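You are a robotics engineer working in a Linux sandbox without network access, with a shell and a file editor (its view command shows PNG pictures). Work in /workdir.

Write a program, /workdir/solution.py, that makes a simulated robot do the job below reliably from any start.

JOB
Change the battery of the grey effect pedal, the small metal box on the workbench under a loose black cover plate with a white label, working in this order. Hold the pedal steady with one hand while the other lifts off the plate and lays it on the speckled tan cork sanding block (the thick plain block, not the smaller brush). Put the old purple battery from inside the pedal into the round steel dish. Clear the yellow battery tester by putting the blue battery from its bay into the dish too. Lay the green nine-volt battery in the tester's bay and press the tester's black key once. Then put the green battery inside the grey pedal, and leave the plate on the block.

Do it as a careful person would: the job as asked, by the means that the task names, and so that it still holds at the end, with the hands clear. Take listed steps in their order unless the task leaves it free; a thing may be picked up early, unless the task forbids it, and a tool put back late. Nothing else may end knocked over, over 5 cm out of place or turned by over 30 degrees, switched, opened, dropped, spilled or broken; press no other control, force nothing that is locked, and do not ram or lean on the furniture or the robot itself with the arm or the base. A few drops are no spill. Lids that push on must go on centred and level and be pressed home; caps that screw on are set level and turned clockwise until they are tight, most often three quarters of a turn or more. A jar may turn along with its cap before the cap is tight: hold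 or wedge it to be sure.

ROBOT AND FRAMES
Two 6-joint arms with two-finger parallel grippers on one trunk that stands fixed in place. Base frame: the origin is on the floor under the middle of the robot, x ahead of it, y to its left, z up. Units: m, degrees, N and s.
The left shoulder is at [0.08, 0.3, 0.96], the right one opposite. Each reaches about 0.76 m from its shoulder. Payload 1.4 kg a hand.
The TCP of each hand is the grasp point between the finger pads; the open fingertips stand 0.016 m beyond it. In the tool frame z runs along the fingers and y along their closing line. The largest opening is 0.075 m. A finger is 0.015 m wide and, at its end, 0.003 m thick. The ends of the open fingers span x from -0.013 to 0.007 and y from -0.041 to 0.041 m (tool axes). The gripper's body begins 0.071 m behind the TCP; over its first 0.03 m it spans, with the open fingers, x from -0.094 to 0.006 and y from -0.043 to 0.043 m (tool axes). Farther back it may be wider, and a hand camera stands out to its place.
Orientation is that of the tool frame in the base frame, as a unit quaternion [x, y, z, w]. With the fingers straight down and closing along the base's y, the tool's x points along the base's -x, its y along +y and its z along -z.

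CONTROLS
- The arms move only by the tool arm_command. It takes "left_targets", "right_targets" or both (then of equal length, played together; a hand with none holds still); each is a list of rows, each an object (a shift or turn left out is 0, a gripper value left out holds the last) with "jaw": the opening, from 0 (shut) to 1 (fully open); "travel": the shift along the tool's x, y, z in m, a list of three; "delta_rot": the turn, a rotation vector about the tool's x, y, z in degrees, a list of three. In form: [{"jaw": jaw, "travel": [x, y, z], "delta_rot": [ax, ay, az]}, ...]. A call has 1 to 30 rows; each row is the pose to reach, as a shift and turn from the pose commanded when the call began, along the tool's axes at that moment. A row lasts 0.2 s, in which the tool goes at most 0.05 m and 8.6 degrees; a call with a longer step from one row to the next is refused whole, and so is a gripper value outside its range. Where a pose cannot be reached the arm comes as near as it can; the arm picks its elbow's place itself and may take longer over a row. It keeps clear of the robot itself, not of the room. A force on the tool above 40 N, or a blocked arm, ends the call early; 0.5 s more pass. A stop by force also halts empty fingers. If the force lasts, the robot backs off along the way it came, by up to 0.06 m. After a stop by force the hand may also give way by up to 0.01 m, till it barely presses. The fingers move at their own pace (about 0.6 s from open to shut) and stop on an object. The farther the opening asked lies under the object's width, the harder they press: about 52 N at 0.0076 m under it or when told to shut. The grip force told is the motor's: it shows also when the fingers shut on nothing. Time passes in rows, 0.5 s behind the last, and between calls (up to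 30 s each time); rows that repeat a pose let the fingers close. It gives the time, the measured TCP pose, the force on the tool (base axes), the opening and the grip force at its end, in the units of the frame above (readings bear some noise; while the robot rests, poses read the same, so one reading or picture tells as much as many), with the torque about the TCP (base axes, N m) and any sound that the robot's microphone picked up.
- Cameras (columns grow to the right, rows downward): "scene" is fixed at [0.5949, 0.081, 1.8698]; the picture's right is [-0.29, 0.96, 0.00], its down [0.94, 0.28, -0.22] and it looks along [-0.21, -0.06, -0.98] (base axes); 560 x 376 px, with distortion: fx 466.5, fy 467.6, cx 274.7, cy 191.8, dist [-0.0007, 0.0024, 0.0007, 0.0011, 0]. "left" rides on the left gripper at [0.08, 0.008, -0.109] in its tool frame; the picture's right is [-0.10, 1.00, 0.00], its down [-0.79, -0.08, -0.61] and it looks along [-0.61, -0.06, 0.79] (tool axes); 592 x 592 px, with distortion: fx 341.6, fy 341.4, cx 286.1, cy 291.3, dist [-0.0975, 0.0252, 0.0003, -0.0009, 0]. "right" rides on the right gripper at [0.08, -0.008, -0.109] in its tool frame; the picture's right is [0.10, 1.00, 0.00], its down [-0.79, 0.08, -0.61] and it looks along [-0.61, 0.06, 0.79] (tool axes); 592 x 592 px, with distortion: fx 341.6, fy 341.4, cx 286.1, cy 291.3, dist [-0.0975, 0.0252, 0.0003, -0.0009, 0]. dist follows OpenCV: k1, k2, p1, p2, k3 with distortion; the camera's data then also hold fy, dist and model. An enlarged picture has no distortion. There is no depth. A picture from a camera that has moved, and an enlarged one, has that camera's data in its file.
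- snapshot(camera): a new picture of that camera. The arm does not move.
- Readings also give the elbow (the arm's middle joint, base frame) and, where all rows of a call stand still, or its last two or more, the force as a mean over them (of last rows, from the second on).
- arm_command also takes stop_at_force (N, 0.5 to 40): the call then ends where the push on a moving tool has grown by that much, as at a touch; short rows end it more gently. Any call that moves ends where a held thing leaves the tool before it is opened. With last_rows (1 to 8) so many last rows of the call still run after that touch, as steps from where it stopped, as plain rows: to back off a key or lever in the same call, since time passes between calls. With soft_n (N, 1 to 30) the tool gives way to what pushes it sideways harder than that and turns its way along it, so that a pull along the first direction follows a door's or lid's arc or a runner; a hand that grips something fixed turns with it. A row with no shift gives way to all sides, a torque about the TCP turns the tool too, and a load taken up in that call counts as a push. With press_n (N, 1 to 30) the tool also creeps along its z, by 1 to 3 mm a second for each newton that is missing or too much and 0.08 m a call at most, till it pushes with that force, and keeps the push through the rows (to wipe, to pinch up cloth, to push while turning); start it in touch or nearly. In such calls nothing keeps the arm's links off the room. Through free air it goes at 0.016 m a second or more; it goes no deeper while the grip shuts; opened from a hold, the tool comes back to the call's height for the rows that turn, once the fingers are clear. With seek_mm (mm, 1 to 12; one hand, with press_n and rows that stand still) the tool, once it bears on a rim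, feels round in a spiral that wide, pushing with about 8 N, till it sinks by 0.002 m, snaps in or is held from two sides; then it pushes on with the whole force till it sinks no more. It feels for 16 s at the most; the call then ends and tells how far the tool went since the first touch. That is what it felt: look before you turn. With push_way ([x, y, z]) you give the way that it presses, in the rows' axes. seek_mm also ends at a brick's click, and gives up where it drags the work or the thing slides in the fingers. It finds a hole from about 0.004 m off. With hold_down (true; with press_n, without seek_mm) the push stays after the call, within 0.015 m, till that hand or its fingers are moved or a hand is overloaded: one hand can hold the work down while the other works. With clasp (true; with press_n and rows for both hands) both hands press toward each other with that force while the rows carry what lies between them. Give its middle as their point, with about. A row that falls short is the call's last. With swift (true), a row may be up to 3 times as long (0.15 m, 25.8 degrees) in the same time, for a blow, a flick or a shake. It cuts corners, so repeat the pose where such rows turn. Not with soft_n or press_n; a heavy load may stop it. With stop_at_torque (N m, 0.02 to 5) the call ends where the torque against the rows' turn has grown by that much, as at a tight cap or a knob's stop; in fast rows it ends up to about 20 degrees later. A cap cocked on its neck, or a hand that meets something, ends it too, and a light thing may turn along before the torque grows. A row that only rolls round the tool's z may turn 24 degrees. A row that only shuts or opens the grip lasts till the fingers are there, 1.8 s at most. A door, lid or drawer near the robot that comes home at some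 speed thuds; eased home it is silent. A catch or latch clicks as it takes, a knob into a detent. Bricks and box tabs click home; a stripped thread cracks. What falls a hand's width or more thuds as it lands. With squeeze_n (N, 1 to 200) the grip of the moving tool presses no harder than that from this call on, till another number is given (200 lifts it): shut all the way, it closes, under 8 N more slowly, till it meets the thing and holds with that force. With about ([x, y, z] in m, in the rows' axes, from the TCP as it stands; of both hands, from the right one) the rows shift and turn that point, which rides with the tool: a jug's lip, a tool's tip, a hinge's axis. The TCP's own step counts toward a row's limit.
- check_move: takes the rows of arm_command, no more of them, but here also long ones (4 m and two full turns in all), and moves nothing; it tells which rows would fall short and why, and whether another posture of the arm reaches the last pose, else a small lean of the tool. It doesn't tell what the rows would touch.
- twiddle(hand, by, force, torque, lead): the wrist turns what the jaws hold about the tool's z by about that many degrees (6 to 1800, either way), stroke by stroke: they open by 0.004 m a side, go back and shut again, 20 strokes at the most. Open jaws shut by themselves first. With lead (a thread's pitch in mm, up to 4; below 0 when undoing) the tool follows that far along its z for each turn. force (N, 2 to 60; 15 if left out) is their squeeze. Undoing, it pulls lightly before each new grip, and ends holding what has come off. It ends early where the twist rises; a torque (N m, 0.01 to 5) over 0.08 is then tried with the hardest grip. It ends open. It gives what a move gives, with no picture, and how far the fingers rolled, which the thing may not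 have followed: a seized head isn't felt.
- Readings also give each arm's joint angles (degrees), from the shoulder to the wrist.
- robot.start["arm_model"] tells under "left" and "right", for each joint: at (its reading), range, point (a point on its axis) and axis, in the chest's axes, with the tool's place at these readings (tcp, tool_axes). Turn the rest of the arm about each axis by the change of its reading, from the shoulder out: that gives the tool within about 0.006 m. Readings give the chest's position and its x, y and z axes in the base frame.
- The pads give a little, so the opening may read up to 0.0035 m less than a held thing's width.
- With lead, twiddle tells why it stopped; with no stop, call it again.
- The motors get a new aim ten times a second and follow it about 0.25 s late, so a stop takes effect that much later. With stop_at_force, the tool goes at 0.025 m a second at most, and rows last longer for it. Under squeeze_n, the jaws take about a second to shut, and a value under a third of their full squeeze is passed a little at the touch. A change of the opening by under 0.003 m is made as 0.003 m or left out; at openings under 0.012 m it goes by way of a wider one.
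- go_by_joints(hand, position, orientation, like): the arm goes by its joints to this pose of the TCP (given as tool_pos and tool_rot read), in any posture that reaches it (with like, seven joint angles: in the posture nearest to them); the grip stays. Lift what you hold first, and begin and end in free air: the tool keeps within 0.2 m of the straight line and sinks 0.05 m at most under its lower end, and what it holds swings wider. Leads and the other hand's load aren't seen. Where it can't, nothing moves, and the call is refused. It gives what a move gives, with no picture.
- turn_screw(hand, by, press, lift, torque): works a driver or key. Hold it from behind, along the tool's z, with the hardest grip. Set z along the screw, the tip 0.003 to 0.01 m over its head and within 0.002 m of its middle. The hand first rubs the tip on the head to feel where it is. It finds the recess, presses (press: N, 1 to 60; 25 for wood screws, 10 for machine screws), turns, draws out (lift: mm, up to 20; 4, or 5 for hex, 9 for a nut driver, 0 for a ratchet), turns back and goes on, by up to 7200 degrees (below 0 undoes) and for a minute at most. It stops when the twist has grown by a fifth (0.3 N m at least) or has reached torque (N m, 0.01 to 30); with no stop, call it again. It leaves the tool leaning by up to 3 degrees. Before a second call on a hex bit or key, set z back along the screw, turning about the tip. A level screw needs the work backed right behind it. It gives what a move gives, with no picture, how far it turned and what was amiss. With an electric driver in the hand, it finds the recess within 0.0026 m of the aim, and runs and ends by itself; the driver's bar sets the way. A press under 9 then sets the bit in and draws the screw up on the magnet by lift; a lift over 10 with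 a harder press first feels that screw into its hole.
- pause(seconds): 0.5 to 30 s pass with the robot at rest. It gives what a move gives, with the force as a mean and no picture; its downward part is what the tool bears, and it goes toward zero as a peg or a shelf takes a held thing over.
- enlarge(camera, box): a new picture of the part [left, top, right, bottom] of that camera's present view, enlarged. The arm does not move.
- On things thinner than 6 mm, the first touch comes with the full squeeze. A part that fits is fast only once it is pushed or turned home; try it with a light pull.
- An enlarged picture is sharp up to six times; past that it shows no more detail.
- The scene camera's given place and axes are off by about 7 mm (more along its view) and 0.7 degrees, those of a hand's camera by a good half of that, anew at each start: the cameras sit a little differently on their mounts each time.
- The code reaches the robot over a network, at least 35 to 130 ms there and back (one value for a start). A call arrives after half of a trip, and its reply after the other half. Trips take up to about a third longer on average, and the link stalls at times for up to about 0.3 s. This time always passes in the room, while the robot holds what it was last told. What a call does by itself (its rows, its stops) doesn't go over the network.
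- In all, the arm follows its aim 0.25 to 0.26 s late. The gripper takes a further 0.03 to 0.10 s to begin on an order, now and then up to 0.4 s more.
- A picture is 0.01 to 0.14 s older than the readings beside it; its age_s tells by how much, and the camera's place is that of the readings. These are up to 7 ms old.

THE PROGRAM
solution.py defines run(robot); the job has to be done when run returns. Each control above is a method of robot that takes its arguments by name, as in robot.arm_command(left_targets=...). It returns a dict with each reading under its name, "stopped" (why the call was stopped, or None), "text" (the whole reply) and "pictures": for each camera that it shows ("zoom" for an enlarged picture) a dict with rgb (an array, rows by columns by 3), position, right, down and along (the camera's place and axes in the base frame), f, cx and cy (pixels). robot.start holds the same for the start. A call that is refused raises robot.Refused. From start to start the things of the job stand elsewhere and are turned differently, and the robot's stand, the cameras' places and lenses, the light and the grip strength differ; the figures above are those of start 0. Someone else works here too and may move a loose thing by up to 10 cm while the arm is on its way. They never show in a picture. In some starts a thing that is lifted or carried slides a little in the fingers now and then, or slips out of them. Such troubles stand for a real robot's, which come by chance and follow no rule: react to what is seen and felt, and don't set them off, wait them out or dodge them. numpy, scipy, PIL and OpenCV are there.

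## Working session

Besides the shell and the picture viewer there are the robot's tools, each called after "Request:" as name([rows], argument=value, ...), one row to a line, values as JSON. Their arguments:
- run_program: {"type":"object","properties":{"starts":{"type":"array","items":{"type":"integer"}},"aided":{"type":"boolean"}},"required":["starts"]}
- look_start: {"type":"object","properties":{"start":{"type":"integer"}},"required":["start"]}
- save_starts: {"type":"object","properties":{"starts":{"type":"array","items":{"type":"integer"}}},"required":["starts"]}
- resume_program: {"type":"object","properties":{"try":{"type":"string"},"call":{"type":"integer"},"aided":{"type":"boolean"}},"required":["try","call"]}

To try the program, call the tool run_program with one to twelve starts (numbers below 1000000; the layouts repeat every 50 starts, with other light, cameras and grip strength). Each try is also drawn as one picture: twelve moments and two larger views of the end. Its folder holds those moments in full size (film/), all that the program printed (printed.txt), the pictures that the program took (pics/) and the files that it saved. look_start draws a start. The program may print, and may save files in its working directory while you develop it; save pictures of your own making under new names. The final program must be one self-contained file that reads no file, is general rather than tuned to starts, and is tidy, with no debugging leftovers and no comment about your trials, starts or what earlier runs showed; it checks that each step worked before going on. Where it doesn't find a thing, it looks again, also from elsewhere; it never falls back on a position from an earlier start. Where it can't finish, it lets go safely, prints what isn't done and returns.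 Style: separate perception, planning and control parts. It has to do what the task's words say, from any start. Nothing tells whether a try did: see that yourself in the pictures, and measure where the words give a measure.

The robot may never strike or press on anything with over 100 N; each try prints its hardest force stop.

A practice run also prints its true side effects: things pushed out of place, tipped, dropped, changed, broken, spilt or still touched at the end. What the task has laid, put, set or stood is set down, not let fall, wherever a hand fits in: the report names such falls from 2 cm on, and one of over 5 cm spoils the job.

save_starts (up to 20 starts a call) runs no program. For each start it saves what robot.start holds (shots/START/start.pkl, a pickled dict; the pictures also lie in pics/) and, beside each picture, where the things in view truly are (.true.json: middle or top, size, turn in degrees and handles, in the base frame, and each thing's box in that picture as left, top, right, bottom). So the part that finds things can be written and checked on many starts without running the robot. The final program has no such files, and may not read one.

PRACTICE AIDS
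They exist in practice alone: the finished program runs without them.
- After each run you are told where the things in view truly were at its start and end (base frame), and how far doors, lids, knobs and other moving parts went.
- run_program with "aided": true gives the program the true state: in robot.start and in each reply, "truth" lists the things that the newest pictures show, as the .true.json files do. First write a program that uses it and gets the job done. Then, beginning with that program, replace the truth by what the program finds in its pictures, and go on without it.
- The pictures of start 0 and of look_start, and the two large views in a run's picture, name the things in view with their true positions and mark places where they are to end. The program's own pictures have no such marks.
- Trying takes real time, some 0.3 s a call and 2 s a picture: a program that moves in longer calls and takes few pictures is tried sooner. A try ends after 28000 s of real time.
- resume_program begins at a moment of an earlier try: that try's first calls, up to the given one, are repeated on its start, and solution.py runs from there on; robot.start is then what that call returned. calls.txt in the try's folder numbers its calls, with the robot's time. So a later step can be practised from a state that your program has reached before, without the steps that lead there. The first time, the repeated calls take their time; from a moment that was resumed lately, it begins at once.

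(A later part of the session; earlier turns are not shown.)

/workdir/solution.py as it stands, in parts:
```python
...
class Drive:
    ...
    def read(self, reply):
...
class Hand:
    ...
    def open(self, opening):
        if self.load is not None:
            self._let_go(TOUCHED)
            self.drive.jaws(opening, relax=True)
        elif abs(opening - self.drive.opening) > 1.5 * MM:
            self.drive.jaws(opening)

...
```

```bash
cd /workdir; diff -u dev/src_036/42_grasps.py src/42_grasps.py; cat dev/inject2.py; cat dev/t76.py
```

```text
--- dev/src_036/42_grasps.py	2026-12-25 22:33:19.442349656 +0000
+++ src/42_grasps.py	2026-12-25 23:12:21.980987597 +0000
@@ -141,10 +141,20 @@
         return [0, *filter(has_room, (-20, -10, 10, 20))] if thing.shape.colour else [0]
 
     def picks(self, hand, thing, costs, grips, screens=(), limit=np.inf):
-        obstacles = [t for t in self.scene.standing() if t.name != thing.name] + list(screens)
-        obstacles += [thing] * bool(thing.shape.colour)
-        return self.ranked(hand, thing, costs, grips, self.lift(thing, thing.pose), obstacles,
-                           lambda grip: openings(thing, grip, (5, 9, 14, 20)), limit)
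+        others = [t for t in self.scene.standing() if t.name != thing.name]
+
+        def widths(grip):
+            """The openings from which the fingers shut on the thing with nothing else between."""
+            def free(opening):
+                balls, tool = hand_balls(opening, hand.sign), thing.pose @ grip
+                return clearance(balls, tool.raised(MM), others, MM, floor=False) > -0.2 * MM
+
+            steps = sorted(openings(thing, grip, (1, 5, 9, 14, 20)))
+            return list(itertools.takewhile(free, steps) if thing.shape.colour else steps)[1:]
+
+        obstacles = others + list(screens) + [thing] * bool(thing.shape.colour)
+        lift = self.lift(thing, thing.pose)
+        return self.ranked(hand, thing, costs, grips, lift, obstacles, widths, limit)
 
     def tippy(self, thing):
         """The plate all but fills the open hand; a fingertip that lands on it can tip it over."""
@@ -339,8 +349,10 @@
         """Joint waypoints to a place above `goal`, over the things and clear of the other hand.
 
         To gain room, the hand may first back away from the other one, and cross higher up.
+        A load is given room to slide down in the fingers.
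         """
         balls, calibration, best = hand.balls(), hand.calibration, (np.inf, None)
+        safe = SAFE_HEIGHT + 13 * MM * (hand.load is not None)
         away = unit((hand.pose.p - screens[0].pose.p) * [1, 1, 0])
 
         def risen(q, height):
@@ -356,16 +368,16 @@
 
         backs = (0, 0.025, 0.05) if lowest(balls, hand.pose) > SAFE_HEIGHT - 0.012 else (0,)
         for rise, back in sorted(itertools.product(np.arange(7) * 0.02, backs), key=sum):
-            cost, height, start = (rise + back) / MM, SAFE_HEIGHT + rise, hand.drive.q
+            cost, height, start = (rise + back) / MM, safe + rise, hand.drive.q
             if cost >= best[0]:
                 break
             if back:
                 start, margin = calibration.solve(hand.pose.shifted(away * back))
                 if margin <= 5:
                     continue
-            way = [start, risen(start, height), risen(goal, height), risen(goal, SAFE_HEIGHT)]
+            way = [start, risen(start, height), risen(goal, height), risen(goal, safe)]
             dip = min(lowest(balls, calibration.pose(q)) for q in np.linspace(way[1], way[2], 15))
-            cost += 100 * max(0.0, SAFE_HEIGHT - 2 * MM - dip) / MM
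+            cost += 100 * max(0.0, safe - 2 * MM - dip) / MM
             cost += sum(map(intrusion, [hand.drive.q, *way], way))
             if cost < best[0]:
                 best = cost, way

# ---- practice only: let the green battery fall near the end of its carries, to try the recovery
_travel0=Crew._travel; _dropped=[]
def _travel1(self,hand,q):
    s=self.planner.scene
    if hand.load is s.green:
        end=hand.calibration.pose(q).p
        key=next((t.name for t in (s.pedal,s.tester) if np.linalg.norm((t.pose.p-end)[:2])<0.06),None)
        if key and key not in _dropped and (key=='pedal' or len(_dropped)==0):
            _dropped.append(key); rng=np.random.default_rng(int(hand.robot.start['pictures']['scene']['rgb'].sum())+len(_dropped))
            way=self.planner.route(hand,q,self.screens(hand)); hand.follow(way,0.11)
            off=np.r_[rng.uniform(-0.05,0.01) if key=='pedal' else rng.uniform(-0.02,0.02),rng.uniform(-0.025,0.02),rng.uniform(0,0.01)]
            hand.go(hand.pose.shifted(off))
            hand.drive.jaws(min(0.075,hand.drive.opening+0.02)); hand.drive.jaws(0.0); print('INJECTED DROP over the',key)
            hand.follow([hand.drive.q+np.eye(6)[1]*-0.3],0.05)
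    _travel0(self,hand,q)
Crew._travel=_travel1
import sys,os; os.environ['QUIET']='1'; sys.path.insert(0,'/workdir/dev')
from replay import *
P=builtins.print
D=load(sys.argv[1]); n=int(sys.argv[2])
sv=[l['n'] for l in D['looks'] if l['kind']=='survey' and l.get('n',1e9)<n][0]
places=replay(D,sv).planner.places
job=replay(D,n); s=job.scene; pl=job.planner; pl.places=places; g=s.green
np.set_printoptions(precision=2)
P(g.pose.p*1e3,'\n',g.pose.R,'\nin pedal',s.pedal.pose.local(g.pose.p)*1e3)
costs,grips=grasps(g,pl.skews(g)); P(len(costs),pl.skews(g))
for h in job.crew.hands:
    ms=list(itertools.islice(pl.picks(h,g,costs,grips),5)); P(h.side,[__import__("replay")._mv(m) for m in ms])
    P('reachable',(pl.strain(h,g.pose@grips,0.03)<np.inf).sum())
import replay as rp
P(len(places),len(pl.stops()),len(pl.stops(np.array([0.45,0]))))
goal=InPedal(s,s.pedal); H=job.crew.hands
P('direct',rp._mv(pl.transfer(H,g,goal)))
st=pl.relay(H,g,goal,np.inf); P('relay',st and st.places)
if st: P(rp._mv(pl.transfer(H,g,st)))
P('any',rp._mv(pl.transfer(H,g,OnBench(s,pl.stops(np.array([0.45,0]))))))
P('rolled',rp._mv(pl.transfer(H,g,RolledFlat(s,pl.stops(g.pose.p)))))
g.pose=Pose(g.pose.p,turn(g.pose.R[:,1],-3)@g.pose.R); P(g.pose.R[2]); r=pl.next_carry(H,g,goal,0); P(r and (rp._mv(r[0]),type(r[1])))
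g.pose=Pose(g.pose.p,turn(g.pose.R[:,1],6)@g.pose.R); P(g.pose.R[2]); r=pl.next_carry(H,g,goal,0); P(r and (rp._mv(r[0]),type(r[1])))
```

```bash
cd /workdir; dev/build.sh dev/dbg.py && python -c "import ast;ast.parse(open('solution.py').read())" && cat src/42_grasps.py
```

```text
# ======================================================================================
# Planning: grasps, places and routes
# ======================================================================================

SAFE_HEIGHT = BENCH + 0.062
TIP = np.array([0.75, 0.0, 16.0]) * MM
Move = collections.namedtuple("Move", "cost hand anchor tool opening")
Move.__doc__ = "A tool pose in the frame of the thing `anchor`, and the opening to go with it."


@functools.lru_cache(None)
def fingertips(pitch, depth, level):
    """The tool pose whose fingers reach `depth` below z = 0, centred on x = 0 at z = -level."""
    R = lean(0, pitch)
    outline = np.array([(6.5, 0, -40), (6.5, 0, 16), (-5, 0, 16), (-49, 0, -32)]) * MM @ R.T
    height = -depth - outline[:, 2].min()
    above = outline[:, 2] + height + level
    crossings = [(x * above[k + 1] - outline[k + 1, 0] * above[k]) / (above[k + 1] - above[k])
                 for k, x in enumerate(outline[:3, 0]) if above[k] * above[k + 1] < 0]
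    return Pose((-np.mean(crossings), 0, height), R)


def grasps(thing, skews=(0,), few=False):
    """Ways to take a box from above: their costs, and the tool's poses in the box's frame.

    A box that leans steeply has more than one face that looks up.
    """
    ups = np.flatnonzero(np.abs(thing.pose.R[2]) > 0.55)
    costs, grips = zip(*(way for up in ups for way in grasps_over(thing, up, skews, few)))
    return np.array(costs), Pose.stack(grips)


def grasps_over(thing, up, skews, few):
    axes, half = upright(thing, up)
    thin = half[2] < 3 * MM
    if thin:
        to_bench = max(1, round((thing.pose.p[2] + half[2] - BENCH) / MM - 0.8, 1))
        depths = {min(11, to_bench): 0, min(8, to_bench): 0.4}
    else:
        depths = {5: 0.6} if few else {11: 0, 8: 0.15, 6: 0.5, 4.5: 1.0}
    for quarter, skew in itertools.product(range(4), skews):
        length, width = half[quarter % 2], 2 * half[1 - quarter % 2]
        if width > OPENING - 2 * MM:
            continue
        frame = axes @ Pose(R=turn(Z, 90 * quarter + skew))
        shifts = range(-50, 51, 2) if thin else (0, -7, 7) if length > 0.02 and not few else (0,)
        for pitch, depth, shift in itertools.product(range(-30, 60, 5), depths, shifts):
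            tool = fingertips(pitch, depth * MM, min(half[2], depth * MM / 2))
            # Swung far ahead, the hand's camera has only a grazing view.
            cost = (depths[depth] + (pitch / 50) ** 2 + (max(0, pitch - 30) / 12) ** 2
                    + abs(skew) / 12 + (0.012 if thin else 0.04) * abs(shift))
            yield cost, frame @ tool.shifted((shift * MM, 0, half[2]))


def seated(grip):
    """A grip once the shutting fingers have centred the thing and turned it square to them."""
    seat = grip.inverse()
    axis = seat.R[:, np.argmax(np.abs(seat.R[1]))]
    square = Rotation.align_vectors([Y], [axis * np.sign(axis[1])])[0].as_matrix()
    return Pose(seat.p * [1, 0, 1], square @ seat.R).inverse()


def width_at(thing, grip):
    return 2 * thing.shape.extent[np.argmax(np.abs(grip.R[:, 1]))]


def openings(thing, grip, spares):
    return {min(OPENING, round(width_at(thing, grip) + spare * MM, 4)) for spare in spares}


def cost_of(move):
    return move.cost if move else np.inf


class Planner:
    """Chooses tool poses that an arm reaches with room around the hand."""

    RELAY = 2.5

    def __init__(self, scene):
        self.scene, self.setbacks, self.places = scene, [], []

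    def headroom(self, pose, balls, *but):
        """How far to raise a pose for its balls to be over everything near it."""
        return max(0.0, self.scene.skyline(pose.p, 0.04, *but) + 6 * MM - lowest(balls, pose))

    def lift(self, thing, pose):
        return max(0.02, self.headroom(pose, thing.shape.balls, thing))

    @staticmethod
    def strain(hand, tools, lift):
        """The cost of nearing the arm's limits at each pose or on the way up from it."""
        margin = np.minimum(*(hand.calibration.solve(tools.raised(z))[1] for z in (0, lift)))
        spare = np.minimum(*(hand.calibration.spare(tools.raised(z)) for z in (0, lift)))
        cost = np.maximum(22 - np.minimum(margin, spare), 0) ** 2 / 220
        cost += np.maximum(9 - spare, 0) ** 2 / 4
        return np.where((margin > 4) & (spare > 0), cost, np.inf)

    def wariness(self, tools):
        """The cost of being like a tool pose that led to a mishap."""
        return sum(2.5 * np.exp(-((tools.p - failed.p) ** 2).sum(-1) / 0.02 ** 2
                                - ((tools.R - failed.R) ** 2).sum((-2, -1)) / 0.3)
                   for failed in self.setbacks)

    def ranked(self, hand, anchor, costs, tools, lift, obstacles, widths, limit=np.inf):
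        """Moves in the order of their cost, which grows as the gaps beside the hand narrow.

        `tools` are in the anchor's frame; `widths(tool)` gives the openings to choose from.
        """
        placed = anchor.pose @ tools
        costs, ready = costs + self.strain(hand, placed, lift) + self.wariness(placed), []
        for k in np.argsort(costs)[:400]:
            while ready and ready[0][0] <= costs[k]:
                yield heapq.heappop(ready)[2]
            if costs[k] >= limit:
                break
            options = [(np.inf, 0)]
            for opening in widths(tools[k]):
                balls = hand_balls(opening, hand.sign)
                gap = clearance(balls, placed[k].raised(3 * MM), obstacles, 7 * MM) / MM
                if gap > 0.7 and clearance(balls, placed[k], obstacles, MM) > -0.2 * MM:
                    options.append((costs[k] + (7 - gap) ** 2 / 12, opening))
            cost, opening = min(options)
            if cost < limit and any(thing.spine for thing in obstacles):
                way = Pose.stack([placed[k].raised(z) for z in (0, lift + 0.02)])
                postures = hand.calibration.solve(way)[0]
                cost += max(hand.drive.model.jostling(q, obstacles) for q in postures)
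            if cost < limit:
                heapq.heappush(ready, (cost, k, Move(cost, hand, anchor, tools[k], opening)))
        for _, _, move in sorted(ready):
            yield move

    def skews(self, thing):
        """The angles by which a battery has room to turn as the fingers shut on it."""
        others = self.scene.standing(thing)

        def has_room(angle):
            turned = Pose(thing.pose.p, turn(Z, angle) @ thing.pose.R).raised(3 * MM)
            return clearance(thing.shape.balls, turned, others, floor=False) > 1.5 * MM

        return [0, *filter(has_room, (-20, -10, 10, 20))] if thing.shape.colour else [0]

    def picks(self, hand, thing, costs, grips, screens=(), limit=np.inf):
        others = [t for t in self.scene.standing() if t.name != thing.name]

        def widths(grip):
            """The openings from which the fingers shut on the thing with nothing else between."""
            def free(opening):
                balls, tool = hand_balls(opening, hand.sign), thing.pose @ grip
                return clearance(balls, tool.raised(MM), others, MM, floor=False) > -0.2 * MM

            steps = sorted(openings(thing, grip, (1, 5, 9, 14, 20)))
            return list(itertools.takewhile(free, steps) if thing.shape.colour else steps)[1:]

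        obstacles = others + list(screens) + [thing] * bool(thing.shape.colour)
        lift = self.lift(thing, thing.pose)
        return self.ranked(hand, thing, costs, grips, lift, obstacles, widths, limit)

    def tippy(self, thing):
        """The plate all but fills the open hand; a fingertip that lands on it can tip it over."""
        return thing is self.scene.plate and thing.top > BENCH + 8 * MM

    def run_up(self, move, screens):
        """From where to slide the fingers round a tippy thing, as a shift in its frame.

        The shift is zero for other things, and where there is no room beyond the thing's end.
        """
        hand, thing = move.hand, move.anchor
        if self.tippy(thing):
            points = (thing.pose @ move.tool)(hand_balls(move.opening, hand.sign)[:, :3])
            along = thing.pose.local(points[points[:, 2] < thing.top + 5 * MM])[:, 0]
            way = np.sign(along.mean())
            shift = X * way * (thing.shape.extent[0] + 7 * MM - (way * along).min())
            start = Pose.stack([move.tool.shifted(shift)])
            if any(self.ranked(hand, thing, np.zeros(1), start, 0.02,
                               self.scene.standing() + list(screens), lambda _: (move.opening,))):
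                return shift
        return np.zeros(3)

    def place(self, hand, thing, grip, goal, screens=(), limit=np.inf):
        """The best way to set down a thing held at `grip` (the tool's pose in its frame)."""
        costs, spots = goal.spots(thing)
        if not len(costs):
            return None
        lift = self.lift(thing, goal.anchor.pose @ spots[0])
        return next(self.ranked(hand, goal.anchor, costs, spots @ grip, lift,
                                self.scene.standing(thing) + list(screens),
                                lambda _: openings(thing, grip, goal.spares), limit), None)

    def transfer(self, hands, thing, goal, screens=(), least_lean=0):
        """The best pick that also lets the hand set the thing down at the goal, or None."""
        choice, limit, (costs, grips) = None, np.inf, grasps(thing, self.skews(thing))
        costs[-(thing.pose @ grips).R[:, 2, 2] > math.cos(math.radians(least_lean))] = np.inf
        for hand in hands:
            for pick in self.picks(hand, thing, costs, grips, screens):
                if pick.cost >= limit:
                    break
                cost = pick.cost + 3 * (self.tippy(thing) and not self.run_up(pick, screens).any())
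                place = self.place(hand, thing, seated(pick.tool), goal, screens, limit - cost)
                if place:
                    limit = cost + place.cost
                    choice = pick._replace(cost=limit)
        return choice

    def stops(self, near=None):
        """Bare places on the bench, in all headings; if `near` a place, only the best few."""
        def cost(place):
            xy, room = place
            way = 0 if near is None else np.linalg.norm(xy - near[:2])
            return 4 * max(0, 1 - room / 0.06) + 8 * way

        places = sorted(self.places, key=cost)[:None if near is None else 24]
        return [(cost(place), place[0], yaw) for place in places for yaw in range(0, 360, 30)]

    def relay(self, hands, thing, goal, limit):
        """A stop on the bench that gets the thing to the goal in two carries, or None.

        The first carry may have begun.
        """
        costs, grips = grasps(thing, few=True)
        carrier = next((hand for hand in hands if hand.load is thing), None)
        if carrier:
            costs, grips = np.r_[costs, np.inf], Pose.stack([*grips, carrier.grip])
        legs = np.full((2, len(hands), len(costs)), np.inf)
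        for (h, hand), k in itertools.product(enumerate(hands), np.flatnonzero(costs < np.inf)):
            first = not carrier and next(self.picks(hand, thing, costs[[k]], grips[[k]]), None)
            second = self.place(hand, thing, grips[k], goal, limit=8)
            legs[:, h, k] = cost_of(first), costs[k] + cost_of(second)
        if carrier:
            legs[0, hands.index(carrier), -1] = 0.0
        stops, bench = self.stops(), OnBench(self.scene, [])
        if not stops:
            return None
        rests = Pose.stack([bench.lying(thing, *xy, 0, yaw) for _, xy, yaw in stops])
        placed = bench.anchor.pose @ rests
        strains = np.array([self.strain(hand, placed[:, None] @ grips, 0.03) for hand in hands])
        least = (legs[:, :, None] + strains).min((1, 3)).sum(0)
        bounds = [self.RELAY + stop[0] for stop in stops] + least
        choice = None
        for k in np.argsort(bounds)[:250]:
            if bounds[k] >= limit:
                break
            cost = self.RELAY + stops[k][0] + bench.crowding(thing, rests[k], 0.012)
            for leg in legs:
                picks = [self.picks(hand, thing.at(placed[k]), leg[h], grips, limit=limit - cost)
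                         for h, hand in enumerate(hands) if cost < limit]
                cost += min([cost_of(next(moves, None)) for moves in picks], default=np.inf)
            if cost < limit:
                limit, choice = cost, OnBench(self.scene, [stops[k]])
        return choice

    def next_carry(self, hands, thing, goal, detours):
        """The pick to make next and its goal, which may be a stop on the way; or None."""
        if goal.flat and abs(thing.pose.R[2, 2]) < 0.7 and detours < 3:
            stop = RolledFlat(self.scene, self.stops(thing.pose.p))
            pick = self.transfer(hands, thing, stop)
            if pick:
                return pick, stop
        goal.forget()
        pick = self.transfer(hands, thing, goal)
        limit = cost_of(pick) - 2 * detours
        if thing.shape.colour and limit > 6:
            stop = self.relay(hands, thing, goal, limit)
            if stop is None and pick is None:
                stop = OnBench(self.scene, self.stops(np.array([0.45, 0.0])))
            first = stop and self.transfer(hands, thing, stop)
            if first:
                return first, stop
        return pick and (pick, goal)

    def set_down(self, hands, carrier, stop, goal, screens):
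        """Where and how the carrier can put its load: as planned, or else as best it can."""
        thing = carrier.load
        choices = (lambda: stop, lambda: goal,
                   lambda: thing.shape.colour and self.relay(hands, thing, goal, np.inf),
                   lambda: OnBench(self.scene, self.stops(thing.pose.p)))
        for choice in filter(None, (choose() for choose in choices)):
            choice.forget()
            move = self.place(carrier, thing, carrier.grip, choice, screens)
            if move:
                return move, choice
        return None

    def hold(self, hand, pick):
        """A pinch on the pedal's end wall or corner that leaves the other hand room for its pick.

        A corner slips out of fingers that lie flat on it or askew.
        """
        spots = [((56.2 * sx, 32.2 * sy), math.degrees(math.atan2(sy, sx)) + skew, pitch, 9,
                  0.3 + (skew / 11) ** 4 + (max(0, pitch - 45) / 8) ** 2)
                 for sx, sy, skew, pitch in itertools.product((1, -1), (1, -1), range(-16, 17, 8),
                                                              range(10, 60, 5))]
        spots += [((59.5 * sx, y), 0, pitch, depth, 0.3 + (9 - depth) / 4)
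                  for sx, y, pitch, depth in itertools.product((1, -1), range(-16, 17, 8),
                                                               range(10, 60, 5), (9, 7))]
        costs, tools = [], []
        for (xy, heading, pitch, depth, cost), way in itertools.product(spots, (90, -90)):
            costs.append(cost + (pitch / 60) ** 2)
            tools.append(Pose(np.array([*xy, 24]) * MM, turn(Z, heading + way))
                         @ fingertips(pitch, depth * MM, 0.0))
        picking = pick.anchor.pose @ pick.tool
        obstacles = self.scene.standing() + [pick.hand.obstacle(picking.raised(z), pick.opening)
                                             for z in (0, 0.05)]
        return next(self.ranked(hand, self.scene.pedal, np.array(costs), Pose.stack(tools), 0.02,
                                obstacles, lambda _: (0.018, 0.022, 0.026)), None)

    def hold_and_pick(self, hands, goal):
        """The best pair of a hold on the pedal and a pick of the plate, or None."""
        plate, choice, limit = self.scene.plate, None, np.inf
        goal.forget()
        for hand, holder in itertools.permutations(hands):
            crossing = 1.5 * (hand.sign * goal.anchor.pose.p[1] < 0)
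            for least_lean in (0, 28, 38, 48):
                draft = self.transfer([hand], plate, goal, least_lean=least_lean)
                if draft is None or crossing + draft.cost + 1 > limit:
                    break
                hold = self.hold(holder, draft)
                pick = hold and self.transfer([hand], plate, goal,
                                              [holder.obstacle(hold.anchor.pose @ hold.tool, 0.01)])
                if pick and crossing + hold.cost + pick.cost < limit:
                    choice, limit = (hold, pick), crossing + hold.cost + pick.cost
        return choice

    def press(self, hand):
        """The shut fingertips on the middle of the tester's key."""
        tester = self.scene.tester
        yaws, pitches = np.mgrid[-60:61:15, 5:50:5].reshape(2, -1)
        tools = Pose.stack([Pose(KEY, turn(Z, yaw - tester.pose.yaw)) @ fingertips(pitch, 0.0, -MM)
                            for yaw, pitch in zip(yaws, pitches)])
        return next(self.ranked(hand, tester, (pitches / 30) ** 2 + (yaws / 150) ** 2, tools, 0.02,
                                self.scene.standing(tester), lambda _: (0.0,)), None)

    @staticmethod
    def viewpoint(hand, point, distance, swing=0.0, screens=()):
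        """Joint angles from which the hand's camera has a good look at a point, or None."""
        bearing = math.degrees(math.atan2(*(point - hand.drive.model.points[0])[1::-1]))
        for share, pitch in itertools.product((1, 0), range(0, 45, 4)):
            R = lean(0.6 * bearing + share * swing, pitch)
            tool = Pose(point - R @ [0.028, 0, distance], R)
            tool = tool.raised(max(0, SAFE_HEIGHT + 0.015 - lowest(hand.balls(), tool)))
            q, margin = hand.calibration.solve(tool)
            if (min(margin, hand.calibration.spare(tool)) > 10
                    and hand.drive.model.jostling(q, screens) < 2):
                return q
        return None

    @staticmethod
    def route(hand, goal, screens):
        """Joint waypoints to a place above `goal`, over the things and clear of the other hand.

        To gain room, the hand may first back away from the other one, and cross higher up.
        A load is given room to slide down in the fingers.
        """
        balls, calibration, best = hand.balls(), hand.calibration, (np.inf, None)
        safe = SAFE_HEIGHT + 13 * MM * (hand.load is not None)
        away = unit((hand.pose.p - screens[0].pose.p) * [1, 1, 0])

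        def risen(q, height):
            while lowest(balls, calibration.pose(q)) < height and q[1] > -60:
                q = q - np.eye(6)[1] * 0.4
            return q

        def intrusion(a, b):
            span = np.abs(b - a).max()
            gaps = [clearance(balls, calibration.pose(q), screens, 0.015, floor=False)
                    for q in np.linspace(a, b, 2 + int(span / 3))]
            return np.mean((0.015 - np.array(gaps)) ** 2) / MM ** 2 * span

        backs = (0, 0.025, 0.05) if lowest(balls, hand.pose) > SAFE_HEIGHT - 0.012 else (0,)
        for rise, back in sorted(itertools.product(np.arange(7) * 0.02, backs), key=sum):
            cost, height, start = (rise + back) / MM, safe + rise, hand.drive.q
            if cost >= best[0]:
                break
            if back:
                start, margin = calibration.solve(hand.pose.shifted(away * back))
                if margin <= 5:
                    continue
            way = [start, risen(start, height), risen(goal, height), risen(goal, safe)]
            dip = min(lowest(balls, calibration.pose(q)) for q in np.linspace(way[1], way[2], 15))
            cost += 100 * max(0.0, safe - 2 * MM - dip) / MM
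            cost += sum(map(intrusion, [hand.drive.q, *way], way))
            if cost < best[0]:
                best = cost, way
        return best[1]
```

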